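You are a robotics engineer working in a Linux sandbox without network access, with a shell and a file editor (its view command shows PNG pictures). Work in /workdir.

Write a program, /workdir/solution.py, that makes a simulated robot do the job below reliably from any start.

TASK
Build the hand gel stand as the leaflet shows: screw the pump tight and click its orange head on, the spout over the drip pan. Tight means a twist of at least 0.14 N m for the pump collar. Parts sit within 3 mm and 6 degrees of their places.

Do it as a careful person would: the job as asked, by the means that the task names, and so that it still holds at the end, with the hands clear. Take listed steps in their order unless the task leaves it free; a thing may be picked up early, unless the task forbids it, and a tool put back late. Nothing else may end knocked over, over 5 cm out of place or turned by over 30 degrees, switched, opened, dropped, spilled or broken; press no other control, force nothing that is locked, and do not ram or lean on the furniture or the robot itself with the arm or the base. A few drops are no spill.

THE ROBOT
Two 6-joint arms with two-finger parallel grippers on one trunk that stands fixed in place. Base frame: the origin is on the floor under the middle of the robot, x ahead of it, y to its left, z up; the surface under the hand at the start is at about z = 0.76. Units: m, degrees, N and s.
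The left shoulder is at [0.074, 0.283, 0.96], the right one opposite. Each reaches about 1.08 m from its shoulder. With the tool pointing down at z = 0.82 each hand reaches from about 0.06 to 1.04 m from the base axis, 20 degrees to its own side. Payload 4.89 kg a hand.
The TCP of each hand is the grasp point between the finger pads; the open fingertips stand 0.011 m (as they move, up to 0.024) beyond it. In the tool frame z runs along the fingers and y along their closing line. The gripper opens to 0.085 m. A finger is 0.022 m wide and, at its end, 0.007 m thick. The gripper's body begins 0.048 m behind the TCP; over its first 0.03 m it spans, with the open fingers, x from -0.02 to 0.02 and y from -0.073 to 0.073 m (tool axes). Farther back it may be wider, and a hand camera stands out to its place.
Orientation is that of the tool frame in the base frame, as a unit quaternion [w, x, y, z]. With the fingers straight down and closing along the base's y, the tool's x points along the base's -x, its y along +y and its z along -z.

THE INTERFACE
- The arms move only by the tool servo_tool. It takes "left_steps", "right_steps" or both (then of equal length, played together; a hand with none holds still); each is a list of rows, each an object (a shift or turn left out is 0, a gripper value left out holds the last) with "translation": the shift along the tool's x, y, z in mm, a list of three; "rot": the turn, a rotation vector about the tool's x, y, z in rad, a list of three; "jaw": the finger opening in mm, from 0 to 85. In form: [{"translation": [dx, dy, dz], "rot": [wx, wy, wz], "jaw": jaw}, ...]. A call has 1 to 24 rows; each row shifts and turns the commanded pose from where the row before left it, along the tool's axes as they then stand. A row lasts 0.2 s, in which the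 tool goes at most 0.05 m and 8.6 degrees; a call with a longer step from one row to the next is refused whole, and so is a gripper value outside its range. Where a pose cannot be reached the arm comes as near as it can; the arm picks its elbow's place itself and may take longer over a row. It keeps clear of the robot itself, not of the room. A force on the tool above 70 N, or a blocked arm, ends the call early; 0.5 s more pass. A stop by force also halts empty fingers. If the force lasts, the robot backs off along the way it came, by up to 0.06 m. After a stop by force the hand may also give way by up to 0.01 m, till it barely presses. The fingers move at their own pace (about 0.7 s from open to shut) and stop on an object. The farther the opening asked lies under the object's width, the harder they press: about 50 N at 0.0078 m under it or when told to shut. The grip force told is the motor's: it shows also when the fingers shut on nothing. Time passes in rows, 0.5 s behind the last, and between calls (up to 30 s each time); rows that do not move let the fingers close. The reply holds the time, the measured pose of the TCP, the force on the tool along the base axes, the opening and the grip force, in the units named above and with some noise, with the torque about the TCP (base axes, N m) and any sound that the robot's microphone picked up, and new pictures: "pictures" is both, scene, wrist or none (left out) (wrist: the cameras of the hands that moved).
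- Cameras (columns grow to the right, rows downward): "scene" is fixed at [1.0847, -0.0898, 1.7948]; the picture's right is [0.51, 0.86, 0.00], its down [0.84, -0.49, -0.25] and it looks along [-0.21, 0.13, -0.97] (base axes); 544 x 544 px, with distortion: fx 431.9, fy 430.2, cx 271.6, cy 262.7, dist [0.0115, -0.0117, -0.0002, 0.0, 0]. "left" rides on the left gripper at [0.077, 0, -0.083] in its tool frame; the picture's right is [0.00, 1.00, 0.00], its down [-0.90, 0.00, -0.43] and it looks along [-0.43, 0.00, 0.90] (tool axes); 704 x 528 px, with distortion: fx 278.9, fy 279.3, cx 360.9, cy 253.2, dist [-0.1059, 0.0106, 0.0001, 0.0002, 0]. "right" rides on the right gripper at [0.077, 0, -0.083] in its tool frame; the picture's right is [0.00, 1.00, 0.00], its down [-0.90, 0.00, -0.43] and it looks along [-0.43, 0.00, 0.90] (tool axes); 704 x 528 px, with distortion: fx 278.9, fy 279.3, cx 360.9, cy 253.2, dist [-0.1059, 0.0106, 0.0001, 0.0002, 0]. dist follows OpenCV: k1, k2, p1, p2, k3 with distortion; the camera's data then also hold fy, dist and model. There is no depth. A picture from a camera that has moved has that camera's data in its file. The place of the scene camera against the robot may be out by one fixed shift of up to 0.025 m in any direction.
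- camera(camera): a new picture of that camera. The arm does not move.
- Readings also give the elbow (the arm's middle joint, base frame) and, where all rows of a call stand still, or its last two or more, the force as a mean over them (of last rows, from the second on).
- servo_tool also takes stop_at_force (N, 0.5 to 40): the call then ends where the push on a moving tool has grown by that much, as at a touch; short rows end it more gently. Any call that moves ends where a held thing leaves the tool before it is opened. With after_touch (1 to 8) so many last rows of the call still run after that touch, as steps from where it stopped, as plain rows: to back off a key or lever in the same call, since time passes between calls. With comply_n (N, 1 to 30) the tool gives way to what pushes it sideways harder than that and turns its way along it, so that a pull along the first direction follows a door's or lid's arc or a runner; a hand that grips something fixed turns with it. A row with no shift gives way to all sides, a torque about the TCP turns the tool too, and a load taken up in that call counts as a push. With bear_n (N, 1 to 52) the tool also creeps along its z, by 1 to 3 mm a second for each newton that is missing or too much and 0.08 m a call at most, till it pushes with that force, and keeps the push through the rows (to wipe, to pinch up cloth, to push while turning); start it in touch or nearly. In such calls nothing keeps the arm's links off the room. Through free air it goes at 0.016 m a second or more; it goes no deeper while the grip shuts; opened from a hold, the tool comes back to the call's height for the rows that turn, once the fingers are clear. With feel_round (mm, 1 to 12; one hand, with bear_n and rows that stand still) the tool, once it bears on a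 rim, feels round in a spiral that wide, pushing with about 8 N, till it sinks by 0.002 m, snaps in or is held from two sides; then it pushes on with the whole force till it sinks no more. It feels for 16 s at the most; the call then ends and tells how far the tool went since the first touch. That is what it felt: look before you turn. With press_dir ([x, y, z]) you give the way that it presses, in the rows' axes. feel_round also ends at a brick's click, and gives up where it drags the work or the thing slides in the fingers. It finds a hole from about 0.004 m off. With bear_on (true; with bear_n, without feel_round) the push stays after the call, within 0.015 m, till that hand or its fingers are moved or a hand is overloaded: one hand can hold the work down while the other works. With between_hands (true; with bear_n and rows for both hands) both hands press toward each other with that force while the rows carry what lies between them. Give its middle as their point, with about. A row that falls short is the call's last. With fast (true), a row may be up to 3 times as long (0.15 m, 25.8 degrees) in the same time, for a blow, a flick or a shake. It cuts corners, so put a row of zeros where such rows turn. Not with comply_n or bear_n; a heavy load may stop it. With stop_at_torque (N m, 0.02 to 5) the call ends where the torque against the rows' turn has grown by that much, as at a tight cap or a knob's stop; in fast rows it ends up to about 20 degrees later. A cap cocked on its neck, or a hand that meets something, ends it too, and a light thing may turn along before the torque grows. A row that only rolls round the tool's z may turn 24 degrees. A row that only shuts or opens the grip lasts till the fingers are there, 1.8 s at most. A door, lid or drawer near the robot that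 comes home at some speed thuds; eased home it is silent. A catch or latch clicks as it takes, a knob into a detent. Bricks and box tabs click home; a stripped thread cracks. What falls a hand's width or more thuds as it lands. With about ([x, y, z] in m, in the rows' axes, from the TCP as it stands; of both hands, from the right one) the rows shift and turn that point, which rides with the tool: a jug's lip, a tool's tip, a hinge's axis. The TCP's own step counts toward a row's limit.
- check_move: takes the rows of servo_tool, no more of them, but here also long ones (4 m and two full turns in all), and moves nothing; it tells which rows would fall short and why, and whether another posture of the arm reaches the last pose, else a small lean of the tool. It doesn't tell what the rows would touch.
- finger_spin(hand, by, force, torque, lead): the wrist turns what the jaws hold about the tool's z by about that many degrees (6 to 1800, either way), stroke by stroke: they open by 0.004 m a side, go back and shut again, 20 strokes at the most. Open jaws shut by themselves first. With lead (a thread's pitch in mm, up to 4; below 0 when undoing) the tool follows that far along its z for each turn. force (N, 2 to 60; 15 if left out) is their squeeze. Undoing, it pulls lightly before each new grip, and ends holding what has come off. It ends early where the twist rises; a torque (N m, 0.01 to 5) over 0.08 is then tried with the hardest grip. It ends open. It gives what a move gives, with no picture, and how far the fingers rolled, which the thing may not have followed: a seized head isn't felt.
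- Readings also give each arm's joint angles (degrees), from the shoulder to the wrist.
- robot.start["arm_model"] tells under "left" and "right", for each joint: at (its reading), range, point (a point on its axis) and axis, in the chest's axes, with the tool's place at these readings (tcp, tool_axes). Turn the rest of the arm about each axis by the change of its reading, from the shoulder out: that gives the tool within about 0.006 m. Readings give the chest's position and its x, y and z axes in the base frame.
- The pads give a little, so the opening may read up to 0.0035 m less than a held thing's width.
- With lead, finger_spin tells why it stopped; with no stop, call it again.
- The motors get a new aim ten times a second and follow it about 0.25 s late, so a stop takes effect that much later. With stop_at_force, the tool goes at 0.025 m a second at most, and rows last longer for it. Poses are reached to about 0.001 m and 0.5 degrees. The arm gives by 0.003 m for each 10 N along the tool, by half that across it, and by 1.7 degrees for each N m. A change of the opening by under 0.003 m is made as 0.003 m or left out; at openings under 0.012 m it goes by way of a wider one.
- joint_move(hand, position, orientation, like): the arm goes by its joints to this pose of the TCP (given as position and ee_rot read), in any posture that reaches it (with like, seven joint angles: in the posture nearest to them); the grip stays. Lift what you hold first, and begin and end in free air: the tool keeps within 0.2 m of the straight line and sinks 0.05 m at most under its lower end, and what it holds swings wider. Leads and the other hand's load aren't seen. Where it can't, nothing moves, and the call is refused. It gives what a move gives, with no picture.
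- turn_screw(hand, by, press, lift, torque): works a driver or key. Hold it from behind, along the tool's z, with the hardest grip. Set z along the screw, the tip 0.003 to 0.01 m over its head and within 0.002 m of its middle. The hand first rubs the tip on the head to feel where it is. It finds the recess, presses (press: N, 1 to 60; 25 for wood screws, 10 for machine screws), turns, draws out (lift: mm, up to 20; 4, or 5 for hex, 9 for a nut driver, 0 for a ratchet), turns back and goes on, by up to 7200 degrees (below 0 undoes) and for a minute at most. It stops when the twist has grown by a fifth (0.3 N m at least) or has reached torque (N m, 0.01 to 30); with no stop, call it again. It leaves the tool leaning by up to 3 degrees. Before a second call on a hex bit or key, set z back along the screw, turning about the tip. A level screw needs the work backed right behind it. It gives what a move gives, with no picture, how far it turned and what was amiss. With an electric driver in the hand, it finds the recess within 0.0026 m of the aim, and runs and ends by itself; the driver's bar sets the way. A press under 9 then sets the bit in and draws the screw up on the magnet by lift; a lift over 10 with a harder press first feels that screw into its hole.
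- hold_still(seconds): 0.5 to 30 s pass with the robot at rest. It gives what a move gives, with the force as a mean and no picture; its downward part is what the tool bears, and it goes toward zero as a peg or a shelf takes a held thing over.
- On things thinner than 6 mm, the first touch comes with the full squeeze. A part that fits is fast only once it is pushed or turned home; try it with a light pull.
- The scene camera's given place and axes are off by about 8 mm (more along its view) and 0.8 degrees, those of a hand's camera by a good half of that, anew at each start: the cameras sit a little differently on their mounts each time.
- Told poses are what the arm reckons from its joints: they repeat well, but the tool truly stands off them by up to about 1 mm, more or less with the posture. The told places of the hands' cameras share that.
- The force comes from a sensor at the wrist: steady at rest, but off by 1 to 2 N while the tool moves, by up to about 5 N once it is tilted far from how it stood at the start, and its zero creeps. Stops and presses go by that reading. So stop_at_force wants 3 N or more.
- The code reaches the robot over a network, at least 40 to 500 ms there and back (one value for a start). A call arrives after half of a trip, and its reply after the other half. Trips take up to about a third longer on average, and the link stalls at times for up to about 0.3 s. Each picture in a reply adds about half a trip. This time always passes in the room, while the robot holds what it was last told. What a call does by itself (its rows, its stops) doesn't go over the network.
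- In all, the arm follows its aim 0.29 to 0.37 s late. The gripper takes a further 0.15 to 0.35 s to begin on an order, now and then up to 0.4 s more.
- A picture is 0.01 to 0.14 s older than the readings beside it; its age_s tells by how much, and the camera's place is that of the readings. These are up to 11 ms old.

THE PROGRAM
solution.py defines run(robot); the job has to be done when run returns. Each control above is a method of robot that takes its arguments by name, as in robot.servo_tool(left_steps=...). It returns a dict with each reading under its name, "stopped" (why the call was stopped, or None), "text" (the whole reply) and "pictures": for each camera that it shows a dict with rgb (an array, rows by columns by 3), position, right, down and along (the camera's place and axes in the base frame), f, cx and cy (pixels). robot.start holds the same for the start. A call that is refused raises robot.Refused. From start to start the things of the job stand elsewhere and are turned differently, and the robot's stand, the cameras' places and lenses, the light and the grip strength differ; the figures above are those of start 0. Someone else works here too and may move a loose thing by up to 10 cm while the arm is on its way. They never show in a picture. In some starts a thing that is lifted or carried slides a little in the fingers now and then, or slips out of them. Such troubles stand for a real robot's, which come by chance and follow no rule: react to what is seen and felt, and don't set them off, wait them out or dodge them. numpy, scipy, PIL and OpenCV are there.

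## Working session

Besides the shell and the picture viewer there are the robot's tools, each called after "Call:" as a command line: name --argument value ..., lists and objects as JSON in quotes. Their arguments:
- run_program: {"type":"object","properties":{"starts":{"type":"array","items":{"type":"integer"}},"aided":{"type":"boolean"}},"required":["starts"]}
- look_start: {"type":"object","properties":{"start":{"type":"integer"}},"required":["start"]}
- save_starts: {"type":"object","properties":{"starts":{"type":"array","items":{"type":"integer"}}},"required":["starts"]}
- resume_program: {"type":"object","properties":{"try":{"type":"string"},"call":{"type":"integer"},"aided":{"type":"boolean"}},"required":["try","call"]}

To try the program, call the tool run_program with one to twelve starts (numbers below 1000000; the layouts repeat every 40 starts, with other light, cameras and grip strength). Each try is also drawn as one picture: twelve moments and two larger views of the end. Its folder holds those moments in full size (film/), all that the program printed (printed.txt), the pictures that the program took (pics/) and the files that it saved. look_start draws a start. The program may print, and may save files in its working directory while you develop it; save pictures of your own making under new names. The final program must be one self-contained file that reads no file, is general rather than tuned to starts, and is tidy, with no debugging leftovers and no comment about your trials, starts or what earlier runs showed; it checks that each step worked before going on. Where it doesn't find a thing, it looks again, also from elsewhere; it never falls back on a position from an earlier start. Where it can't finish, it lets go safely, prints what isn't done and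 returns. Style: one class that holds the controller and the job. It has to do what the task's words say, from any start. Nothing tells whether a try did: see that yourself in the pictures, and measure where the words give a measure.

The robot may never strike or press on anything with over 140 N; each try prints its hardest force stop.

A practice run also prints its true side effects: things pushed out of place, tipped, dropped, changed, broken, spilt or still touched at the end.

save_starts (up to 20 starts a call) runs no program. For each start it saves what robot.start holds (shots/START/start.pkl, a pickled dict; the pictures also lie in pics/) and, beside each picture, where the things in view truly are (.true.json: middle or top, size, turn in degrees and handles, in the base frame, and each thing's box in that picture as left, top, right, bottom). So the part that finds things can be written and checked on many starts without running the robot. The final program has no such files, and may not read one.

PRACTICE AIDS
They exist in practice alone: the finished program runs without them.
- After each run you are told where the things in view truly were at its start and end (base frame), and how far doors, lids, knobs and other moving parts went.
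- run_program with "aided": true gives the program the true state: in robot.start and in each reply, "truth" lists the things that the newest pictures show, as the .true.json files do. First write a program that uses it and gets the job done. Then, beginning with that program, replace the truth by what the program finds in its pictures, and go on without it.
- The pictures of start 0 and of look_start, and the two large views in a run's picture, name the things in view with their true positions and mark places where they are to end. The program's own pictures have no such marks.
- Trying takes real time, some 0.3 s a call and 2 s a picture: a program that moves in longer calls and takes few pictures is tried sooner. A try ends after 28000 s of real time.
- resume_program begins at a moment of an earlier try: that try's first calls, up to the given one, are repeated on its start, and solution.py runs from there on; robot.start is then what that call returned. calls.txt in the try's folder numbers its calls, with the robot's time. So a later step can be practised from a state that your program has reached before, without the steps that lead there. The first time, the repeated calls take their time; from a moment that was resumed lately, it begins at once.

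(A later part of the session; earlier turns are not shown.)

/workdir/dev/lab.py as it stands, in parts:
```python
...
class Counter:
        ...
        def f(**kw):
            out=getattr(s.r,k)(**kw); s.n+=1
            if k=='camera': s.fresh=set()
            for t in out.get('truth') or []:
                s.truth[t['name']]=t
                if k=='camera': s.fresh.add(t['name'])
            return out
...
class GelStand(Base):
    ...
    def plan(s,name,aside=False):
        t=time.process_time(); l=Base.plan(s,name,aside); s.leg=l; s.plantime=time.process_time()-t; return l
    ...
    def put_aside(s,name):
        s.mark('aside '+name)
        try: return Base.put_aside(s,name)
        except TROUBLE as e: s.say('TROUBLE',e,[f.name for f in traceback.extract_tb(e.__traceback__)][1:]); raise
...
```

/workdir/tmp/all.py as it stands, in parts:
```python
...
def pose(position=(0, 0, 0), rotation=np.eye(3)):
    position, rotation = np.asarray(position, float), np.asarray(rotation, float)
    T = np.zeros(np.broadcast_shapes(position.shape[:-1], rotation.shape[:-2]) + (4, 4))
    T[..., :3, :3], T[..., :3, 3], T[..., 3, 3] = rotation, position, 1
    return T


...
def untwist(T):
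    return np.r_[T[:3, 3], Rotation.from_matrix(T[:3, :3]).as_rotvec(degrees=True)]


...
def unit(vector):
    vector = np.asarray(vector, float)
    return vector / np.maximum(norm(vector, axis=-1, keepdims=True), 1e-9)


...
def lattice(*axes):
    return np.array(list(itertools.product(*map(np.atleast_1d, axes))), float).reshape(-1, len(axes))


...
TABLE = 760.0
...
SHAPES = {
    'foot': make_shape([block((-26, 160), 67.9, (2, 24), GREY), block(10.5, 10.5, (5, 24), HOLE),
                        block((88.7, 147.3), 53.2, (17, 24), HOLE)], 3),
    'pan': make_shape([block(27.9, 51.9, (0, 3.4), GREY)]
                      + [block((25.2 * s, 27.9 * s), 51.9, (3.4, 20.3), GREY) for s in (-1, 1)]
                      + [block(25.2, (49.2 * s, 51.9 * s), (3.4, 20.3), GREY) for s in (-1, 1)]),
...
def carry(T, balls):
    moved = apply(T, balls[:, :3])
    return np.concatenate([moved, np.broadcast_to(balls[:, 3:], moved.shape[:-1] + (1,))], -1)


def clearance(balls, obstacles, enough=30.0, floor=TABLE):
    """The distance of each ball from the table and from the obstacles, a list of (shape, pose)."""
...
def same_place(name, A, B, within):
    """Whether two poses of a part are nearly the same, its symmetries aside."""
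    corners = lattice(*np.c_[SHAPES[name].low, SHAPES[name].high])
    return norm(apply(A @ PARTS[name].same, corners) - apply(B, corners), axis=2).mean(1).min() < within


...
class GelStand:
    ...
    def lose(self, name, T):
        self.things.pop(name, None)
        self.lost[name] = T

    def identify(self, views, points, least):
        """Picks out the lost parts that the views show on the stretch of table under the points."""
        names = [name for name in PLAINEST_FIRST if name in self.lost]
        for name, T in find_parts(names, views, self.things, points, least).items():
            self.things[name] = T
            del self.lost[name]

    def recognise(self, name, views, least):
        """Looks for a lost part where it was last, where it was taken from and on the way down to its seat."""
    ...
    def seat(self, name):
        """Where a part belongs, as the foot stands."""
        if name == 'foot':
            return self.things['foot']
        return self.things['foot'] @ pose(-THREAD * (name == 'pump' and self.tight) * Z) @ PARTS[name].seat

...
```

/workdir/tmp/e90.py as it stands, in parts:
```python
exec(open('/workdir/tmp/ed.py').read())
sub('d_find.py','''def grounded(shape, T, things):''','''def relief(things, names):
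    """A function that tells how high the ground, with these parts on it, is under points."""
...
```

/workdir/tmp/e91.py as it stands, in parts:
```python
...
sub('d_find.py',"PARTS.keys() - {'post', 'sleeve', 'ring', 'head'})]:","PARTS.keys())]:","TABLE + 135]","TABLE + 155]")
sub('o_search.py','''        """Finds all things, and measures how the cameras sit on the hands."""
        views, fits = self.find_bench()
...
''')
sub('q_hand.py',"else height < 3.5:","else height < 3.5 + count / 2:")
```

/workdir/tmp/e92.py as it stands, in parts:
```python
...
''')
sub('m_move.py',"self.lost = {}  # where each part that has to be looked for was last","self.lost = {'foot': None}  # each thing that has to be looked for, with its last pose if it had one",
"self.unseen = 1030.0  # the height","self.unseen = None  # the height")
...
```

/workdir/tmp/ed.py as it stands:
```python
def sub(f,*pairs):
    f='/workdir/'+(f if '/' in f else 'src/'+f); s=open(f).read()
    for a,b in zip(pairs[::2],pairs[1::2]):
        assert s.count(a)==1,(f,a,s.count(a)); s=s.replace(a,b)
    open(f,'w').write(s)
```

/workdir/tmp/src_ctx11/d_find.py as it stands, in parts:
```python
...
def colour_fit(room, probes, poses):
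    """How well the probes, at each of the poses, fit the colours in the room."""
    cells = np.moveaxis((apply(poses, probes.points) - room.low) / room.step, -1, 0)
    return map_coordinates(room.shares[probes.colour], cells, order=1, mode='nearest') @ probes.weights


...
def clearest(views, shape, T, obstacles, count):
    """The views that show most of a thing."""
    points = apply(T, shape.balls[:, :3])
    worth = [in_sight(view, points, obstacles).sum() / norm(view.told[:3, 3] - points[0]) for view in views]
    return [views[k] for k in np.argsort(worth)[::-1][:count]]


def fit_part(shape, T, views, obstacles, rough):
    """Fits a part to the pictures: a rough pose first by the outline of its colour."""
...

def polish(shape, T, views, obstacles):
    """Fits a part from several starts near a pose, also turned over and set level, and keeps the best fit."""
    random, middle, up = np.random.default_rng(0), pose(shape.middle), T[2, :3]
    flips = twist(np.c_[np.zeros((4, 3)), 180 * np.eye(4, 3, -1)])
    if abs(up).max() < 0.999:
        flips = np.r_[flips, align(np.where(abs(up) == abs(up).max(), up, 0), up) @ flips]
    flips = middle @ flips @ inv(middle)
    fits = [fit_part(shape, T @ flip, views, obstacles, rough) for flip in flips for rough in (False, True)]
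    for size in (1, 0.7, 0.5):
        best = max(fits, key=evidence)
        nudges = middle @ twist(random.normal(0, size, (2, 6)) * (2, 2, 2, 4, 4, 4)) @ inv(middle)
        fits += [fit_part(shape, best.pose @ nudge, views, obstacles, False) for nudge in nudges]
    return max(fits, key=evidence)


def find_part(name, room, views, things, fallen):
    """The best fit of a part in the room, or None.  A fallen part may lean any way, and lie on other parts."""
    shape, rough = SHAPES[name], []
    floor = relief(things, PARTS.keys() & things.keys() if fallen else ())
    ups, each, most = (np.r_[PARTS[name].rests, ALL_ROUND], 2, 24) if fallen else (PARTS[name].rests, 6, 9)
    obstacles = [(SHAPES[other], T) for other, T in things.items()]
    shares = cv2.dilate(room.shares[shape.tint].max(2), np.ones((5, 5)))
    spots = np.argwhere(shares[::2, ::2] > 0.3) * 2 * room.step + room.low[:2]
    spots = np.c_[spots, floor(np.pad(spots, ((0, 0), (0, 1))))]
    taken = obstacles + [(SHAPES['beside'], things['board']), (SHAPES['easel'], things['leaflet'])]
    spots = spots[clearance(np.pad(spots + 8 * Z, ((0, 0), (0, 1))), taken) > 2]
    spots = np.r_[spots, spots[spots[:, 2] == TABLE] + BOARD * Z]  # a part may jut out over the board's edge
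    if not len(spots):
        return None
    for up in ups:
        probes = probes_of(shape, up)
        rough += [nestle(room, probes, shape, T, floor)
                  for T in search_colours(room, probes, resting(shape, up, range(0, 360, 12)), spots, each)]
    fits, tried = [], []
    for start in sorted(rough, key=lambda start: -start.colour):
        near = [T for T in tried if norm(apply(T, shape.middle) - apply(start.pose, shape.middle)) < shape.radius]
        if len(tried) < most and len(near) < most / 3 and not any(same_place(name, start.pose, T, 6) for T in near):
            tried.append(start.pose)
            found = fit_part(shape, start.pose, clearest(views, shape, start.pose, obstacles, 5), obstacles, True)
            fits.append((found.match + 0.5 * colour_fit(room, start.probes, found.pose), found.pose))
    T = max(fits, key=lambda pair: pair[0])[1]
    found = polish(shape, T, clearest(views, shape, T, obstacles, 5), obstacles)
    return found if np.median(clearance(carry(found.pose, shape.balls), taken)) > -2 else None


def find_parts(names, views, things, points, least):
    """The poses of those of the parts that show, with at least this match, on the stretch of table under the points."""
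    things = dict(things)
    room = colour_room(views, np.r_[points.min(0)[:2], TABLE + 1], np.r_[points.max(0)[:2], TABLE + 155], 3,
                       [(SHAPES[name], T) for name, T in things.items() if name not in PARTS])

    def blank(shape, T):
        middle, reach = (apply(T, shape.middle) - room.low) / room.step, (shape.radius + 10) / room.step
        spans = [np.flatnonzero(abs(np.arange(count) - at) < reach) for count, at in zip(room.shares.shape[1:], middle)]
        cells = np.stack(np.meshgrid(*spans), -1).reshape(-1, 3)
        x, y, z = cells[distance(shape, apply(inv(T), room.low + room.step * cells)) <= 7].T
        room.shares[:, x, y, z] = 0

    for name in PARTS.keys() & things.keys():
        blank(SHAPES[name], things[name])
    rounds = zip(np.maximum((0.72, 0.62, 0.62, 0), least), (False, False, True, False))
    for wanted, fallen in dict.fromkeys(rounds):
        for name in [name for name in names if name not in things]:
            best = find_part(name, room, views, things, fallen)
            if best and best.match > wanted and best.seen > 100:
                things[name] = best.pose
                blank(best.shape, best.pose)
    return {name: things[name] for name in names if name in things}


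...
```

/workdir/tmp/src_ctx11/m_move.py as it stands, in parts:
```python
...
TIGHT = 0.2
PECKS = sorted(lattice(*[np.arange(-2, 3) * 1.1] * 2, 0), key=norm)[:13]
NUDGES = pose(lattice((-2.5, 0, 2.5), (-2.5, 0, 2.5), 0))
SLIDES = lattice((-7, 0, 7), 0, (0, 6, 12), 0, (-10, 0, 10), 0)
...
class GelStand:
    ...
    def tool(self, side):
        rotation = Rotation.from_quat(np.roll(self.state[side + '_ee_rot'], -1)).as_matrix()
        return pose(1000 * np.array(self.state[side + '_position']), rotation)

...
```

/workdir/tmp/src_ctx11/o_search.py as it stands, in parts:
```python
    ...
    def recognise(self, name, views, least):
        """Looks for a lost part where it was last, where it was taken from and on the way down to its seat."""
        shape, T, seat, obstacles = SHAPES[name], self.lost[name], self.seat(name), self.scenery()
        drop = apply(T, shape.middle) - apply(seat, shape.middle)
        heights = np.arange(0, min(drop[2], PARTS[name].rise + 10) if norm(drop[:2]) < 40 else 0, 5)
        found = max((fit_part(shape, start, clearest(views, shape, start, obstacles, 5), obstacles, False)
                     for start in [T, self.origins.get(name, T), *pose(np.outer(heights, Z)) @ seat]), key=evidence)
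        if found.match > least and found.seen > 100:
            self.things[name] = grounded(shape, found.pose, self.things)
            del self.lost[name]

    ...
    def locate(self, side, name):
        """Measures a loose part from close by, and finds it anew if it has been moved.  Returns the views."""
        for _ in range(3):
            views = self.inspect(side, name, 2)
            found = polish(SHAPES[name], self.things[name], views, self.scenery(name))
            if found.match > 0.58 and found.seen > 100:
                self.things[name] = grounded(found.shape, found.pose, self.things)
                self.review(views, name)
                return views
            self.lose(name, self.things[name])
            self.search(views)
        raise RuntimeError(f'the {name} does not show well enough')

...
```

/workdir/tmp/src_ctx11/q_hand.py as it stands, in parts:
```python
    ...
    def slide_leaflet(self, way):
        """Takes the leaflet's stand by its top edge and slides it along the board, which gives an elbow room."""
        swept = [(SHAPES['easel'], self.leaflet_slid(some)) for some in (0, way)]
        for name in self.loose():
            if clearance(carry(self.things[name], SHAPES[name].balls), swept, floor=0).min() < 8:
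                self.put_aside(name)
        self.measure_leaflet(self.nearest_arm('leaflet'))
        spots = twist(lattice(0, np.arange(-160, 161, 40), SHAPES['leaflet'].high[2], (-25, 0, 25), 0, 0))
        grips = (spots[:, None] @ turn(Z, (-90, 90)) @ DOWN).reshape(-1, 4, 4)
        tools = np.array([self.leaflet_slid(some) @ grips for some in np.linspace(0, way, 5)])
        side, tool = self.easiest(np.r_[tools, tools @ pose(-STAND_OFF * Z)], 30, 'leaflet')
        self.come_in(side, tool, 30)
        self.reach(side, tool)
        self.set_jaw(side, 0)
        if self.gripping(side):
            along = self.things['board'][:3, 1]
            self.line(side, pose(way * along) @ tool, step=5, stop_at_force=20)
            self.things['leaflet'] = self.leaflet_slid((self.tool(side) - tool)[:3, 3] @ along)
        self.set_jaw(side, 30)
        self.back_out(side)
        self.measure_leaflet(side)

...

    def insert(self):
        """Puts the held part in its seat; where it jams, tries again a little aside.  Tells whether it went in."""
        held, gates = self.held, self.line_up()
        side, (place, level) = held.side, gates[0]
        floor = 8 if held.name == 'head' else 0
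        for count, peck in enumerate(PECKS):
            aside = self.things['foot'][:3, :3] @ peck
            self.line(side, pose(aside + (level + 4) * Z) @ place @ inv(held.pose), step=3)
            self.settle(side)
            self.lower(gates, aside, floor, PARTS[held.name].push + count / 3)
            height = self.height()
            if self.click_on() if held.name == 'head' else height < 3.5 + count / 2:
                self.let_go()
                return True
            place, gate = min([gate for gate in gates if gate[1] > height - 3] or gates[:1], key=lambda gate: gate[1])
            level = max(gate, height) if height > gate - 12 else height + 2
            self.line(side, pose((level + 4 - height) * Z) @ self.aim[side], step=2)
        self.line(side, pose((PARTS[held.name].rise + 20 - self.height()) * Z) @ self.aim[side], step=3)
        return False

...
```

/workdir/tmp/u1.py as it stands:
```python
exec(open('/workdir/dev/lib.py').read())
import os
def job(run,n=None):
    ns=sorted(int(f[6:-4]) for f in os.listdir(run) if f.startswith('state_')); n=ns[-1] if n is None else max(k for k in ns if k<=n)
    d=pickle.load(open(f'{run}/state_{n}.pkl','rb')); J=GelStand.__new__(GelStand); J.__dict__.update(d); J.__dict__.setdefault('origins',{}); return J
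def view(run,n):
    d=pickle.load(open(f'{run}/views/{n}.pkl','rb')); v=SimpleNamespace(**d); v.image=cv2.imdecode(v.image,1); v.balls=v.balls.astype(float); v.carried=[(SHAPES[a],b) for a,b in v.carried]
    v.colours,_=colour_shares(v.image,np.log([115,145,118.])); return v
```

View /workdir/tmp/o.png

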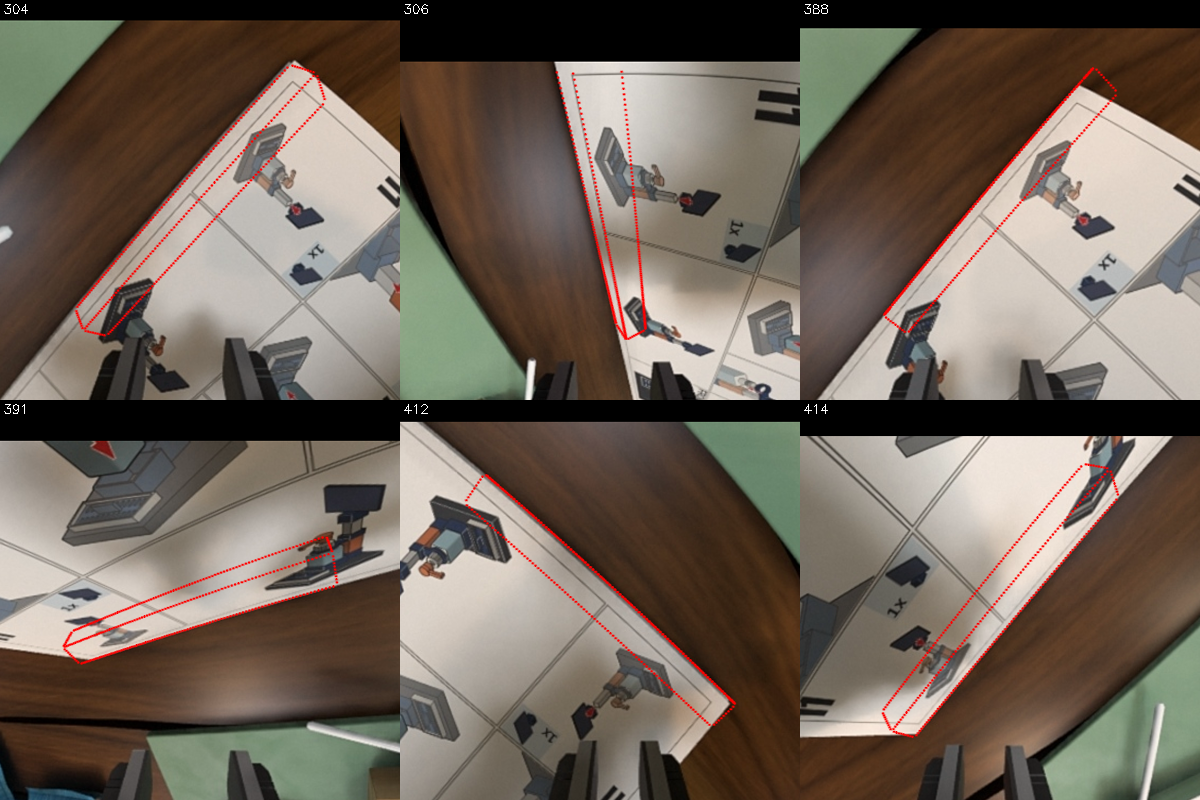

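```bash
cd /workdir
for d in runs/0{42,43,44,49,53}_start*; do [ -f $d/log.txt ] && grep -h "hold post\|lower post\|leg post" $d/log.txt | awk -v d=$d '/leg post/{leg=$5" "$6" "$13" "$14; h=""} /hold post/{match($0,/err\[[^]]*\]/); h=h" "substr($0,RSTART+3,RLENGTH-3)} /lower post/{n++} END{gsub(/  +/," ",h); print substr(d,6), leg, "pecks",n, h}'; done | cut -c1-150; grep -n "def clearance" -A22 src/a_model.py; grep -n "def make_shape" -A32 src/a_model.py
```

```text
042_start0 left final last 0.77/133 pecks 1  [ 0.4 -0.1 -0.3] [ 0.4 0.9 -0.2] [ 0.8 0.6 -1. ]
042_start1 right final last 0.78/138 pecks 1  [ 0.2 -1.5 -0.6] [ 0.5 -1.4 0.2] [-0. -1.3 -0.2]
042_start10 right final last 0.70/139 pecks 1  [-0.4 0.8 -0.1] [-0.6 0.5 -0.3] [-0.3 1. -0.5]
042_start11 right final last 0.84/139 pecks 1  [-0.5 -0. 0.1] [-0.3 -0.9 -0.2] [-0.5 0.6 -0.5]
042_start12 left final last 0.91/214 pecks 1  [-0.6 -1.3 0.3] [ 0. -0.6 0.5] [-0.4 0.1 0.2]
042_start14 right final last 0.82/137 pecks 1  [ 0.4 0.3 -0.2] [0.5 0.8 0. ] [ 0.5 0. -0.7]
042_start19 right final last 0.79/140 pecks 1  [-0.3 0.8 -0.5] [-0.2 0. -0.4] [-0.3 1.1 0. ]
042_start25 right final last 0.80/130 pecks 1  [-1.5 -0.2 -0.6] [-0.1 0. -1.1] [-0.1 0.4 -0.4]
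042_start28 right final last 0.82/135 pecks 4  [ 0.3 0.2 -0. ] [ 0.6 -0.2 0.2] [ 0.8 1. -0.4]
042_start31 right final last 0.76/141 pecks 1  [-0.2 0.1 -0.3] [ 0.6 0.1 -0. ] [ 0.1 1. -0.1]
042_start39 right final last 0.75/134 pecks 1  [-1.6 0.7 -0.9] [ 0.2 -0.2 -0.6] [ 0.7 0.8 -0.8]
042_start8 right final last 0.78/133 pecks 2  [-0.5 0.1 -0.8] [ 0.8 0.9 -0.7] [ 0.1 1.1 -1.2]
043_start20 right final last 0.80/140 pecks 3  [ 0.5 0.2 -1.2] [ 0.4 0.1 -1.4] [ 1. -0.2 -0.5]
043_start22 left final last 0.86/133 pecks 1  [ 0.2 0.2 -1.3] [-1. 0.1 1.8] [0.1 0.2 1.3]
043_start26 right STAGE 1.] w pecks   [-0.4 -0. -0. ] [ 1.6 -0.3 -1.5]
043_start29 right final last 0.82/136 pecks 1  [ 0.4 0.2 -0.8] [ 0.1 1.4 -0.2] [ 0.6 1.6 -0.6]
043_start3 left final last 0.86/136 pecks 2  [-0.3 0.3 -1.4] [ 2. 1.2 -1.1] [ 1.5 1. -1. ]
043_start32 right final last 0.70/133 pecks 1  [ 0.7 0.7 -0.4] [ 0.9 0.6 -0.8] [ 0.8 -0.5 -0.4]
043_start34 left final last 0.75/172 pecks 1  [-0.3 0.5 -1.4] [-0.6 0.3 -1.7] [-0.8 0.1 -1.9]
043_start35 left final last 0.82/136 pecks 2  [-0.5 0.2 -1.1] [ 2.1 0.5 -0.9] [ 1.6 0.6 -0.4]
043_start38 right final last 0.80/144 pecks 1  [ 0.7 0.2 -0.3] [ 1.5 0.1 -0.6] [0.8 0.3 0.1]
043_start41 right final last 0.76/136 pecks 2  [-0.1 0. 0.5] [ 0.2 0.4 -0.2] [-0.1 0.5 0.5]
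043_start52 left final last 0.71/134 pecks 1  [-0.7 0.2 -0.1] [-0.5 0.2 0.4] [-0.6 -0.4 -0.2]
043_start7 left final last 0.75/133 pecks 1  [-0.7 -0.7 -0.8] [-1.1 -0.1 -0.4] [-0.9 -0.1 -0.8]
044_start13 left final last 0.70/135 pecks 13  [-1.9 1.1 -0.5] [-0.3 1.2 -0.1] [-1.7 1. -0.3]
044_start15 left final last 0.81/134 pecks 1  [ 0.1 0. -0.2] [-0.4 0.2 2. ] [0.1 0.2 1. ]
044_start17 right final last 0.77/134 pecks 1  [ 0.4 -0.2 -0.8] [ 0.6 0.5 -0.7] [ 0.5 0.3 -0.6]
044_start18 right final last 0.78/135 pecks 1  [-1.5 0.4 0.6] [-0.8 0.8 -0.4] [-1.2 1.2 0.5]
044_start2 right final last 0.86/135 pecks 1  [-0.8 0.9 -0.7] [-0.7 0.5 -0.4] [-0.4 0.5 -0.6]
044_start21 right final last 0.73/134 pecks 1  [ 0.6 1. -0.3] [ 0.6 1.4 -0.4] [0.5 2.2 0. ]
044_start22 right final last 0.83/202 pecks 19  [-0.6 -0.9 -0.4] [-0.8 -0.4 -0.1] [-0.3 0.6 -0.3]
044_start26 left final last 0.76/133 pecks 1  [-0.8 -0.6 0.3] [ 0.7 -0.1 0.4] [ 1.5 0.6 -0.8]
044_start4 left final last 0.74/130 pecks 2  [0.3 0.1 0.2] [ 2.6 -0. 0.5] [1.4 0.2 0.2]
044_start5 left final last 0.88/137 pecks 1  [ 0. -0.2 -0.4] [-0.7 0. 0.4] [-0.2 0.1 -0.5]
044_start6 right final last 0.85/176 pecks 1  [-0.1 -0.8 -0.5] [-1.2 -0.4 1.7] [-1.3 -0.5 1.5]
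044_start9 left final last 0.73/147 pecks 3  [-0.3 0.1 -1.3] [1.5 0.8 0. ] [0.8 0.9 0.3]
049_start102 left final last 0.81/135 pecks 1  [ 0.2 1.1 -0.7] [0.8 0.9 0.1] [ 0.7 0.9 -0.2]
049_start107 left final last 0.83/134 pecks 1  [-0.6 -0.3 -0.8] [-0.3 0.2 -1. ] [ 0.2 0.2 -0.3]
049_start109 left final last 0.66/197 pecks  
049_start112 right final last 0.72/129 pecks 1  [-1. 1.1 -1.4] [-2.3 0.7 -1.4] [-0.3 1.6 -1.6]
049_start113 left final last 0.83/137 pecks 1  [ 0.1 -1.3 -0. ] [ 0.7 -1.5 -0.1] [ 0.8 -0.9 -0.1]
049_start114 left final last 0.78/179 pecks 1  [ 0.3 -0.5 -1.2] [ 0.2 -0.3 -1.6] [ 0.3 -0.2 -1.1]
049_start115 left final last 0.79/134 pecks 1  [-0.4 0.2 -0.8] [-0.1 -0.2 -0.7] [-0.4 0.2 -0.6]
049_start116 left final last 0.76/137 pecks 1  [-0.1 0.1 -0.8] [-0.7 0.2 1.4] [-0.3 0.5 1.1]
049_start117 right final last 0.81/134 pecks 1  [-0.5 0.2 -1.3] [ 1.9 0.6 -0.9] [ 1.2 1.5 -0.8]
049_start118 right final last 0.78/135 pecks 1  [-0.9 0.8 -1.4] [ 0.3 1.1 -0.9] [ 1.3 0.2 -1.1]
049_start119 right final last 0.73/130 pecks 2  [-0.2 -0.1 -0.9] [ 0.5 -0.2 -0.7] [ 0.3 0.7 -1.1]
049_start120 left final last 0.83/138 pecks 1  [ 0.6 0.4 -1.1] [ 0.8 0.2 -0.8] [ 0.3 0.9 -0.7]
053_start102 left final last 0.86/136 pecks 1  [ 0.1 1.1 -0.2] [ 0.7 0.7 -0.6] [ 0.3 0.7 -0.6]
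053_start109 right final last 0.73/139 pecks 2  [-0.5 0.5 0. ] [-0.3 0.1 0.1] [-0.9 1. 0.5]
053_start115 left final last 0.83/135 pecks 2  [-0.2 0.5 -0.6] [-0.9 0.3 -1.1] [ 0.1 0.4 -0.6]
053_start116 left final last 0.84/135 pecks 2  [-0.1 0.3 -0.5] [0.8 0.5 0.7] [-0.7 0.2 -0.1]
053_start121 left final last 0.73/149 pecks 14  [-0.5 -0.1 -0.6] [ 0.4 0. -0.5] [-0.2 -0.1 -1. ]
053_start122 right final last 0.87/129 pecks 2  [ 0.8 0.3 -0.9] [ 1.1 -0.4 -0.1] [0.4 0.9 0.9]
053_start123 left final last 0.87/133 pecks 1  [-0.1 -0. -1. ] [ 0.4 -1. -0.1] [-0.2 -0.4 -0.1]
053_start124 left final last 0.83/135 pecks 1  [-0. -0.6 -0.4] [-0. -0.7 -0.8] [ 0.3 0.1 -0.9]
053_start125 left final last 0.82/138 pecks 1  [ 0.2 -0.1 0. ] [ 0.8 -0.3 0.4] [ 0.5 -0.7 -0.5]
053_start126 right final last 0.78/178 pecks 2  [ 0.2 1. -0.8] [ 0.6 1.3 -0.2] [ 0.4 1.5 -1. ]
053_start127 left final last 0.59/129 pecks 2  [ 0.3 -0.8 -0.3] [ 1.4 -0.6 -0.5] [ 1.8 -0.9 -0.1]
053_start128 right final last 0.66/135 pecks 1  [-0.1 0.1 -0.6] [ 2. -1.1 -0.2] [ 2.1 0.1 -0.6]
135:def make_shape(pieces, spacing=2.0):
136-    """A solid made of boxes and upright cylinders, with points along its edges and on its surface."""
137-    spans = np.array([p.spans for p in pieces], float)
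138-    shape = SimpleNamespace(centre=spans.mean(2), half=np.ptp(spans, axis=2) / 2,
139-                            colour=np.array([p.colour for p in pieces]),
140-                            round=np.array([p.kind == 'round' for p in pieces]),
141-                            paint=np.array([p.kind == 'paint' for p in pieces]))
142-    shape.solid = (shape.colour != HOLE) & ~shape.paint
143-    shape.tint = LABEL if LABEL in shape.colour else shape.colour[0]
144-    shape.low, shape.high = spans[shape.solid, :, 0].min(0), spans[shape.solid, :, 1].max(0)
145-    shape.middle, shape.radius = (shape.low + shape.high) / 2, norm(shape.high - shape.low) / 2
146-    edges, skin = [], []
147-    for k, (centre, half) in enumerate(zip(shape.centre, shape.half)):
148-        fine = [np.linspace(-1, 1, int(2 * h / spacing) + 2)[1:-1] for h in half]
149-        coarse = [np.linspace(-1, 1, 2 * int(h / spacing + 1) + 1)[1::2] for h in half]
150-        if shape.round[k]:
151-            a = np.linspace(0, 2 * np.pi, max(8, int(2 * np.pi * half[0] / spacing)), endpoint=False)
152-            rim = np.c_[np.cos(a), np.sin(a), 0 * a]
153-            lines = [(rim + side * Z, np.cross(Z, rim), rim) for side in (-1, 1)]
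154-            faces = [(rim[::2] + z * Z, rim[::2]) for z in coarse[2]]
155-            lid = lattice(coarse[0], coarse[1], 0)
156-            faces += [(lid[norm(lid, axis=1) < 1] + side * Z, side * Z) for side in (-1, 1)]
157-        else:
158-            lines = [(np.roll(lattice(fine[i], (-1, 1), (-1, 1)), i, 1), np.roll(X, i), np.roll(Y, i))
159-                     for i in range(3)]
160-            faces = [(np.roll(lattice(side, coarse[i - 2], coarse[i - 1]), i, 1), side * np.roll(X, i))
161-                     for i in range(3) for side in (-1, 1)]
162-        for spot, along, across in lines:
163-            spot = centre + spot * half
164-            filled = sum(inside(shape, spot + 0.1 * (i * across + j * np.cross(along, across))).astype(int)
165-                         for i in (-1, 1) for j in (-1, 1))
166-            keep = (filled % 2 == 1) | (shape.paint[k] & (filled == 2))
167-            edges.append(np.c_[spot, along + 0 * spot][keep])
```

```bash
cd /workdir; for r in 044_start13 044_start22; do echo == $r; grep -h "post\|measure . | foot [^|]*$" runs/$r/log.txt | grep -v "review\|cradle\|sleeve\|ring\|sign" | cut -c1-175 | head -34; done; grep -n "def clearance" -A20 src/*.py | cut -d- -f3- ; sed -n 168,186p src/a_model.py; grep -n "'foot':" -A3 src/a_model.py
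```

```text
== 044_start13
[41 102]   recognise post True 0.78
[74 218]   measure 2 | foot 0.79/1062 [-0.5  0.2 -0. ] err[0.4 0.  0.5]
[76 220]   measure 3 | foot 0.81/1472 [-0. -0.  0.] err[ 0.4 -0.   0.6]
[117 313] MARK post
[121 322]   locate post left 0.81/668 [755.  179.7 770.7] moved 0.6 tilt 0.0 err[-0.1 -0.2 -0.3]
[125 334]   leg post left final w 19.8 cost 9 tilt 0>0 last 0.70/135 all 0.79 [ 0.1 -0.4 -0.2 -0.1 -0.  -0.1]
[130 344]   hold post gap 20.0/17 | 0.73/172 [ 0.3  0.2  0.1 -0.   0.   0.4] | 0.82/166 [-0.5  0.  -0.1 -0.4  1.7  0.3] err[-1.9  1.1 -0.5]
[134 350]   hold post gap 20.0/16 | 0.68/156 [-0.3  0.  -0.1 -0.1 -0.5 -0.2] | 0.57/185 [ 1.7 -0.3 -0.7 -0.2 -2.2  0.1] err[-0.3  1.2 -0.1]
[134 350]   measure 2 | foot 0.87/555 [ 0.4 -0.3 -0. ] err[-0.3  0.4  0.9]
[136 352]   hold post gap 20.0/17 | 0.77/156 [ 0.1  0.1  0.   0.1  0.5 -0.1] | 0.76/195 [ 3.9  0.8 -0.8  0.3 -0.2  0.3] err[-1.7  1.  -0.3]
[136 352]   measure 3 | foot 0.88/843 [-0.3 -0.   0. ] err[-0.   0.4  1. ]
[140 361]   lower post aside [0. 0.] h 18.1 off [-0.7 -0.3] F [ 0.4 -0.1  1. ] stop
[143 367]   lower post aside [ 1.1 -0. ] h 18.5 off [0.9 0.2] F [ 0.2 -0.4 -0.3] stop
[146 373]   lower post aside [0.  1.1] h 18.3 off [0.4 0.9] F [-0.2  0.   0.9] stop
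[149 380]   lower post aside [-0.  -1.1] h 18.3 off [-1.2 -0.7] F [0.2 0.  1.1] stop
[152 386]   lower post aside [-1.1  0. ] h 18.6 off [-0.5  0.1] F [ 0.5 -0.1  0.2] stop
[157 396]   lower post aside [1.1 1.1] h 18.4 off [1.2 0.8] F [0.  0.2 0.2] stop
[160 402]   lower post aside [ 1.1 -1.1] h 18.4 off [ 0.9 -1.2] F [0.3 0.1 0.6] stop
[163 409]   lower post aside [-1.1  1.1] h 18.4 off [-0.9  1.5] F [ 0.1 -0.1  0.6] stop
[166 416]   lower post aside [-1.1 -1.1] h 18.2 off [-1.2 -0.7] F [-0.5  0.3  0.9] stop
[169 423]   lower post aside [ 2.2 -0. ] h 18.5 off [2.6 0. ] F [ 0.1 -0.5  1.2] stop
[173 432]   lower post aside [0.  2.2] h 18.6 off [-0.1  2.4] F [0.3 0.4 0.5] stop
[176 438]   lower post aside [-0.  -2.2] h 18.4 off [ 0.2 -2. ] F [0.4 0.4 0.8] stop
[181 452]   lower post aside [-2.2  0. ] h -0.4 off [-1.9  0.4] F [0.1 0.  1.4] stop
[183 456] MARK post
[189 472]   measure 2 | foot 0.86/648 [ 0.5 -0.1 -0.1] err[-0.5  0.6  0.8] | post 0.74/703 [-2.3 -1.1  1.  -0.2  0.5  0.5] err[1.  1.2 0.7]
[189 472] CHECK post True [1.6 1.  0.7]
[208 512]   measure 2 | foot 0.77/534 [-0.5  0.3  0. ] err[0.  0.2 0.8] | post 0.73/335 [-0.4 -0.8  0.5 -0.2  0.4  0.4] err[-0.2  0.7  0.2]
[210 514]   measure 3 | foot 0.78/797 [-0.1  0.1 -0. ] err[0.1 0.2 0.9] | post 0.72/451 [-0.  -0.7  0.3 -0.1  0.3  0.2] err[-0.2  0.6  0.1]
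[243 604]   measure 2 | foot 0.90/181 [ 0.1 -0.  -0. ] err[-0.1  0.5  0.7] | post 0.77/445 [-0.5 -0.4  0.2 -0.1  0.2  0.2] err[ 0.2  0.5 -0.1]
[245 607]   measure 3 | foot 0.90/288 [ 0.1 -0.1  0. ] err[-0.2  0.6  0.7] | post 0.74/594 [-0.5 -0.3  0.3 -0.1  0.2  0.3] err[ 0.1  0.5 -0.1]
[306 755]   measure 2 | foot 0.80/244 [ 0.2 -1.2 -0.2] err[0.1 1.2 0.4] | post 0.73/154 [-0.4  0.6  0.4 -0.1  0.  -0. ] err[ 0.6 -0.1 -0.3] | bottle 0.67/452 [ 0.3  1.3  0.   
[308 758]   measure 3 | foot 0.77/360 [ 0.1  0.2 -0.2] err[0.  1.1 0.4] | post 0.71/208 [-0.5  0.7  0.2 -0.   0.  -0.1] err[ 0.6 -0.2 -0.5] | bottle 0.67/509 [ 0.2  1.1 -0.1  
[518 1300]   measure 2 | foot 0.74/396 [ 0.7 -0.3  0.1] err[-0.2  0.1  0.3] | post 0.78/191 [-0.8 -0.3 -0.2 -0.1  0.3 -0.6] err[ 0.2  0.1 -1. ]
== 044_start22
[42 98]   recognise post True 0.75
[77 217]   measure 2 | foot 0.82/991 [ 0.1 -0.4 -0. ] err[-0.2  0.3  0.3]
[79 220]   measure 3 | foot 0.82/1343 [-0.2 -0.   0. ] err[-0.   0.3  0.4]
[118 301] MARK post
[122 310]   locate post left 0.79/666 [805.2 129.9 770.5] moved 1.3 tilt 0.1 err[ 0.  -0.  -0.5]
[126 320]   leg post left final w 19.8 cost 10 tilt 0>0 last 0.87/133 all 0.80 [ 0.2 -0.1  0.1  0.  -0.  -0.1]
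[131 330]   hold post gap 20.0/19 | 0.74/160 [ 0.2 -0.   0.1 -0.   0.  -0.5] | 0.75/164 [ 0.8 -0.1 -0.6 -0.1 -0.  -0.5] err[ 0.  -0.1 -0.3]
[135 335]   hold post gap 20.0/18 | 0.68/151 [-0.4  0.1 -0.2  0.1 -1.1  0.2] | 0.76/154 [-1.   0.6 -0.5  0.5 -1.4  0.2] err[2.9 0.3 0.2]
[135 335]   measure 2 | foot 0.82/594 [ 0.  -0.3  0. ] err[-0.1  0.1  0.5]
[137 337]   hold post gap 20.0/18 | 0.75/156 [ 0.   0.1  0.  -0.2  0.4  0.2] | 0.69/167 [ 1.2  0.2 -0.2  0.2  1.3  0.4] err[ 2.3  0.1 -0.6]
[137 337]   measure 3 | foot 0.81/868 [-0.1  0.2 -0. ] err[-0.  -0.1  0.5]
[140 344]   lower post aside [0. 0.] h 19.2 off [0.  0.1] F [0.8 0.1 0.2] stop
[143 350]   lower post aside [ 1.1 -0. ] h 19.0 off [ 1.4 -0.6] F [ 0.8  0.1 -0.1] stop
[146 356]   lower post aside [0.  1.1] h 19.3 off [0.1 1.5] F [ 0.5 -0.1  1.1] stop
[151 365]   lower post aside [-0.  -1.1] h 19.1 off [ 0.3 -1.2] F [0.1 0.1 0.8] stop
[154 371]   lower post aside [-1.1  0. ] h 19.3 off [-1.6 -0.2] F [0.8 0.3 0.4] stop
[157 377]   lower post aside [1.1 1.1] h 19.1 off [1.2 0.7] F [1.  0.1 0.2] stop
[160 384]   lower post aside [ 1.1 -1.1] h 19.2 off [ 1.4 -1.4] F [ 0.5 -0.3 -0.1] stop
[163 390]   lower post aside [-1.1  1.1] h 19.3 off [-1.1  1.5] F [1.  0.1 0.1] stop
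[168 399]   lower post aside [-1.1 -1.1] h 19.1 off [-0.5 -1.1] F [0.3 0.5 0.5] stop
[171 406]   lower post aside [ 2.2 -0. ] h 19.1 off [ 2.8 -0.2] F [ 0.8 -0.4  0.4] stop
[174 412]   lower post aside [0.  2.2] h 19.1 off [0.1 2.1] F [0.9 0.4 0.7] stop
[177 419]   lower post aside [-0.  -2.2] h 19.6 off [ 0.8 -2.4] F [1.2 0.3 1.1] stop
[182 429]   lower post aside [-2.2  0. ] h 19.2 off [-1.7 -0. ] F [ 0.5 -0.2  0.3] stop
[187 438]   hold post gap 20.0/18 | 0.80/163 [ 0.3 -0.2  0.1 -0.1  1.4  0.1] | 0.79/166 [ 0.7 -0.3 -0.1 -0.1  1.4  0.2] err[-0.3  0.1  0.1]
[191 449] MARK post
[198 465]   locate post right 0.85/793 [608.6 264.2 770.5] moved 1.0 tilt 0.1 err[-0.5 -0.7 -0.5]
[201 473]   leg post right final w 19.8 cost 12 tilt 15>15 last 0.83/202 all 0.84 [-0.1  0.3  0.2  0.   0.   0.1]
[206 483]   hold post gap 20.0/19 | 0.84/195 [ 0.  -0.1  0.  -0.3  0.2 -0.4] | 0.84/199 [-0.1 -0.1  0.3 -0.3  0.2 -0.4] err[-0.6 -0.9 -0.4]
[210 490]   hold post gap 20.0/19 | 0.81/192 [-0.1 -0.2 -0.  -0.3  0.1 -0.3] | 0.69/192 [ 0.4 -0.2  0.1 -0.4 -0.2 -0.3] err[-0.8 -0.4 -0.1]
[210 490]   measure 2 | foot 0.77/566 [-0.2  0.4  0.1] err[ 0.2 -0.6  0.5]
[212 492]   hold post gap 20.0/18 | 0.76/195 [-0.  -0.1  0.  -0.4 -0.1 -0.4] | 0.74/193 [ 2.2 -0.1 -0.2 -0.1 -1.   0.6] err[-0.3  0.6 -0.3]
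[212 492]   measure 3 | foot 0.86/840 [ 0.8 -0.   0.1] err[-0.6 -0.6  0.5]
[215 499]   lower post aside [0. 0.] h 17.3 off [0.6 1.1] F [ 0.2 -0.6  0.3] stop
src/b_arm.py:85:def clearance(balls, obstacles, enough=30.0, floor=TABLE):
    """The distance of each ball from the table and from the obstacles, a list of (shape, pose)."""
    points, radius = np.ascontiguousarray(balls[..., :3]).reshape(-1, 3), balls[..., 3].ravel()
    gap = np.minimum(points[:, 2] - radius - floor, enough)
    square = np.einsum('ij,ij->i', points, points)
    for shape, T in obstacles:
        middle = apply(T, shape.middle)
        top = middle[2] + abs(T[2, :3]) @ (shape.high - shape.middle)
        close = square - 2 * points @ middle + middle @ middle < (shape.radius + enough + radius) ** 2
        near = np.flatnonzero(close & (points[:, 2] - radius < top + enough))
        if len(near):
            gap[near] = np.minimum(gap[near], distance(shape, apply(inv(T), points[near])) - radius[near])
    return gap.reshape(balls.shape[:-1])


def room_at(side, q, balls, obstacles):
    """For joint angles the clearance of the fingers and that of all the rest, also from the arm's own long links."""
    tools, arm = forward(side, q)
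    hand = carry(tools, balls)
    gaps = clearance(np.concatenate([hand, arm], 1), obstacles)
    rest = gaps[:, FINGER_BALLS:].min(1)
        for spot, normal in faces if shape.solid[k] else ():
            spot = centre + spot * half
            keep = inside(shape, spot - 0.1 * normal) & ~inside(shape, spot + 0.1 * normal)
            skin.append(np.c_[spot, normal + 0 * spot, np.full(len(spot), shape.colour[k])][keep])
    shape.edge, shape.edge_way = np.hsplit(np.concatenate(edges), 2)
    skin = np.concatenate(skin)
    shape.skin, shape.normal, shape.skin_colour = skin[:, :3], skin[:, 3:6], skin[:, 6].astype(int)
    for k in np.flatnonzero(shape.paint):
        shape.skin_colour[(abs(shape.skin - shape.centre[k]) < shape.half[k] + 0.01).all(1)] = shape.colour[k]
    shape.balls = np.c_[shape.skin[::6], np.full(len(shape.skin[::6]), 3.0)]
    return shape


# The parts stand as they do when built in: z is up and x points from the post to the drip pan.
SHAPES = {
    'foot': make_shape([block((-26, 160), 67.9, (2, 24), GREY), block(10.5, 10.5, (5, 24), HOLE),
                        block((88.7, 147.3), 53.2, (17, 24), HOLE)], 3),
    'pan': make_shape([block(27.9, 51.9, (0, 3.4), GREY)]
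                      + [block((25.2 * s, 27.9 * s), 51.9, (3.4, 20.3), GREY) for s in (-1, 1)]
183:    'foot': make_shape([block((-26, 160), 67.9, (2, 24), GREY), block(10.5, 10.5, (5, 24), HOLE),
184-                        block((88.7, 147.3), 53.2, (17, 24), HOLE)], 3),
185-    'pan': make_shape([block(27.9, 51.9, (0, 3.4), GREY)]
186-                      + [block((25.2 * s, 27.9 * s), 51.9, (3.4, 20.3), GREY) for s in (-1, 1)]
```

```bash
cd /workdir && sed -n 1,14p src/m_move.py && python - <<'E'
exec(open('/workdir/tmp/ed.py').read())
sub('m_move.py',"PECKS = sorted(lattice(*[np.arange(-2, 3) * 1.1] * 2, 0), key=norm)[:13]\n",
 "PECKS = 1.1 * lattice(range(-4, 5), range(-2, 3), 0)\n")
sub('q_hand.py','''    def insert(self):
''','''    def pecks(self):
        """Shifts with which to try the held part, the likeliest first.
        A long part swings between the pads, so that the place of its lower end is less sure along them."""
        held = self.held
        across = unit(self.tool(held.side)[:3, 1] * (1, 1, 0))
        length = inv(held.pose)[2, 3] - SHAPES[held.name].low[2]
        odds = norm(PECKS / (np.hypot(1, length / 75), 1, 1), axis=1)
        return PECKS[np.argsort(odds)[:np.sum(odds < 2.25)]] @ (np.cross(across, Z), across, Z)

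    def insert(self):
''',
'''        for count, peck in enumerate(PECKS):
            aside = self.things['foot'][:3, :3] @ peck
''','''        for count, aside in enumerate(self.pecks()):
            effort = min(count, 12)
''',
"PARTS[held.name].push + count / 3)","PARTS[held.name].push + effort / 3)",
"height < 3.5 + count / 2:","height < 3.5 + effort / 2:",
'''            if clearance(carry(self.things[name], SHAPES[name].balls), swept, floor=0).min() < 8:
                self.put_aside(name)
''','''            gap = clearance(carry(self.things[name], SHAPES[name].balls), swept, floor=0).min()
            if gap < 8 and self.plan(name, aside=True):
                self.put_aside(name)
''')
sub('d_find.py','''def polish(shape, T, views, obstacles):
''','''def convincing(found, least, things):
    """Whether a fit shows enough edge, matches at least so well, and is not sunk into the table or the leaflet."""
    gaps = clearance(carry(found.pose, found.shape.balls), [(SHAPES['easel'], things['leaflet'])])
    return found.match > least and found.seen > 100 and np.percentile(gaps, 15) > -7


def polish(shape, T, views, obstacles):
''',
'''            fits.append((found.match + 0.5 * colour_fit(room, start.probes, found.pose), found.pose))
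''','''            merit = found.match + 0.5 * colour_fit(room, start.probes, found.pose)
            fits.append((merit + convincing(found, 0, things), found.pose))
''',
"if best and best.match > wanted and best.seen > 100:","if best and convincing(best, wanted, things):")
sub('o_search.py','''        """Looks for a lost part where it was last, where it was taken from and on the way down to its seat."""
''','''        """Looks for a lost part close to where it was last, where it was taken from and on the way to its seat."""
''',
'''        found = max((fit_part(shape, start, clearest(views, shape, start, obstacles, 5), obstacles, False)
                     for start in [T, self.origins.get(name, T), *pose(np.outer(heights, Z)) @ seat]), key=evidence)
        if found.match > least and found.seen > 100:
''','''        starts = [*pose(lattice(*[range(-8, 9, 4)] * 2, 0)) @ T, self.origins.get(name, T)]
        found = max((fit_part(shape, start, clearest(views, shape, start, obstacles, 5), obstacles, False)
                     for start in [*starts, *pose(np.outer(heights, Z)) @ seat]), key=evidence)
        if convincing(found, least, self.things):
''',
"            if found.match > 0.58 and found.seen > 100:\n","            if convincing(found, 0.58, self.things):\n")
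E
awk 'length>120' src/*.py; cat dev/lib.py | head; grep -n "def recognise" -B1 -A10 dev/lab.py; grep -n "def lose" -A6 dev/lab.py; grep -n "def lower" -A8 dev/lab.py
```

```text
# --------------------------------------------------------------------------------------------------------- job
STAND_OFF = 50.0
CLOSE_OFF = 30.0
LIFT = 45.0
SQUEEZE = 2.5
TIGHT = 0.2
PECKS = sorted(lattice(*[np.arange(-2, 3) * 1.1] * 2, 0), key=norm)[:13]
NUDGES = pose(lattice((-2.5, 0, 2.5), (-2.5, 0, 2.5), 0))
SLIDES = lattice((-7, 0, 7), 0, (0, 6, 12), 0, (-10, 0, 10), 0)
TROUBLE = RuntimeError, ValueError, LookupError


import glob,pickle,sys,time,json
sys.path[:0]=['/workdir/dev','/workdir/tmp']
_S=''.join(open(_f).read() for _f in sorted(glob.glob('/workdir/src/[a-z]_*.py'))+['/workdir/dev/draw.py']); open('/workdir/tmp/all.py','w').write(_S)
exec(compile(_S,'/workdir/tmp/all.py','exec'))
np.set_printoptions(precision=2,suppress=True,linewidth=160)
def load(path):
    d=pickle.load(open(path,'rb')); V=[SimpleNamespace(**v) for v in d['views'] if v['camera']!='scene']; M={c:np.zeros(6) for c in SIDES}; ref={c:np.log([115,145,118.]) for c in SIDES}
    for v in V:
        v.carried=[]; v.mount=M[v.camera]; v.balls=v.balls.astype(float); v.colours,ref[v.camera]=colour_shares(v.image,ref[v.camera])
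    return V,d['truth']
65-        for n in lost: s.say('FOUND',n,s.things[n][:3,3],s.err(n,s.things[n]))
66:    def recognise(s,name,views,least):
67-        Base.recognise(s,name,views,least); s.say('  recognise',name,name in s.things,'%.2f'%max(f[0][0].match for f in FITS[-1:]))
68-    def review(s,views,*w):
69-        FITS.clear(); se=s.search; s.search=lambda v:None
70-        try: Base.review(s,views,*w)
71-        finally: del s.search
72-        low=['%s %.2f/%d'%(WHO[id(f[0][0].shape)],f[0][0].match,f[0][0].seen) for f in FITS if f[0][0].seen>100 and f[0][0].match<.62]
73-        if low: s.say('  review low',low)
74-        s.search(views)
75-    def locate(s,side,name):
76-        T0=s.things[name]; views=Base.locate(s,side,name); g=guess(SHAPES[name],s.things[name],[.01]*6); _fit([g],views,s.scenery(name),(2,))
61:    def lose(s,name,T):
62-        s.say('LOSE',name,T[:3,3],s.err(name,T)); Base.lose(s,name,T)
63-    def search(s,views=()):
64-        lost=list(s.lost); Base.search(s,views)
65-        for n in lost: s.say('FOUND',n,s.things[n][:3,3],s.err(n,s.things[n]))
66-    def recognise(s,name,views,least):
67-        Base.recognise(s,name,views,least); s.say('  recognise',name,name in s.things,'%.2f'%max(f[0][0].match for f in FITS[-1:]))
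101:    def lower(s,gates,aside,floor,*a):
102-        Base.lower(s,gates,aside,floor,*a); h=s.held
103-        s.say('  lower',h.name,'aside',aside[:2],'h %.1f'%s.height(),'off',((s.tool(h.side)@h.pose)-gates[-1][0])[:2,3],'F',s.force(h.side),'stop' if s.state['stopped'] else 'free')
104-    def slide_leaflet(s,way):
105-        s.say('SLIDE',way); Base.slide_leaflet(s,way); s.say('  slid',(s.things['leaflet']-s.leaflet_home)[:3,3])
106-    def measure_leaflet(s,side):
107-        T=s.things['leaflet']
108-        try: Base.measure_leaflet(s,side)
109-        finally: g=FITS[-1][0][0]; s.say('  leaflet %.2f/%d'%(g.match,g.seen),g.pose[:3,3],untwist(inv(T)@g.pose)); s.show(FITS[-1][1][0],g,'leaflet')
```

```bash
cd /workdir && cat > tmp/t42.py <<'E'
exec(open('/workdir/tmp/u1.py').read())
import re,collections
rng=np.random.default_rng(0); tally=collections.Counter(); t0=time.time(); worst=[]
for run in sorted(glob.glob('runs/053_start*')):
    if run.endswith('121'): continue
    have=sorted(int(f[:-4]) for f in os.listdir(run+'/views'))
    for line in open(run+'/log.txt'):
        m=re.match(r'\[(\d+) \d+\]   locate (\w+) \w+ (\S+)/\d+ \[(.*?)\] moved (\S+)',line)
        if not m or float(m[5])>3: continue
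        n,name=int(m[1]),m[2]; J=job(run,n)
        if name not in J.things or norm(J.things[name][:3,3]-np.array(m[4].split(),float))>4: continue
        V=[view(run,k) for k in [k for k in have if k<=n][-2:]]
        T=J.things[name]; S=SHAPES[name]
        worst.append((np.percentile(clearance(carry(T,S.balls),[(SHAPES['easel'],J.things['leaflet'])]),15),name))
        for kind,far in (('near',rng.uniform(3,9)),('far',rng.uniform(14,45))):
            a=rng.uniform(0,6.3); J.things.pop(name,None); J.origins={}
            J.lost={name:pose(far*np.array([np.cos(a),np.sin(a),0]))@T}
            J.recognise(name,V,0.68 if kind=='near' else 0.62)
            if name in J.things:
                ok=same_place(name,J.things[name],T,3) or (name=='pump' and norm((J.things[name]-T)[:3,3])<3)
                tally[kind,'right' if ok else 'WRONG']+=1
                if not ok: print(run,n,name,kind,round(far),untwist(inv(T)@J.things[name]).round(1),flush=True)
            else: tally[kind,'none']+=1
print(tally,time.time()-t0); print(sorted(worst)[:5])
run='runs/053_start121'
for st in (298,306,365,391,414):
    J=job(run,st); print(st,np.percentile(clearance(carry(J.things['post'],SHAPES['post'].balls),[(SHAPES['easel'],J.things['leaflet'])]),15))
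J=job(run,283); J.lose('post',J.things['post']); V=[view(run,289),view(run,292)]
for least in (0.68,0.62):
    if J.lost: J.recognise('post',V,least); print(least,J.things.get('post',np.eye(4))[:3,3])
J=job(run,283); J.lose('post',J.things['post']); square=np.linspace(-170,170,11)
J.identify(V,lattice(740+square,-264+square,TABLE+20),0.62); print('identify',J.things.get('post',np.eye(4))[:3,3])
E
timeout 560 python tmp/t42.py
```

```text
runs/053_start116 153 post near 3 [-2.8  3.2  0.2 -0.1 -0.2 -2. ]
runs/053_start123 478 sign far 14 [ 0.6  3.9  0.  -0.5  0.4  0.3]
runs/053_start125 65 pan near 7 [ 0.   3.1 -1.2  0.5 -0.2 -0.1]
runs/053_start126 106 pan far 15 [  0.1 -10.8  -1.2   0.4  -0.3   0.1]
Counter({('far', 'none'): 127, ('near', 'right'): 92, ('near', 'none'): 36, ('near', 'WRONG'): 2, ('far', 'WRONG'): 2, ('far', 'right'): 1}) 210.36770176887512
[(np.float64(-2.783414149096683), 'sleeve'), (np.float64(-2.70500367523598), 'pan'), (np.float64(-2.114541191905289), 'sleeve'), (np.float64(-1.6547321223139875), 'head'), (np.float64(-1.1440587991889402), 'head')]
298 -14.545985461437022
306 -12.529800714261047
365 -15.311837455406863
391 -14.857237068696861
414 -17.263008381193707
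0.68 [ 746.4  -263.92  770.74]
identify [ 609.27 -268.9   785.72]
```

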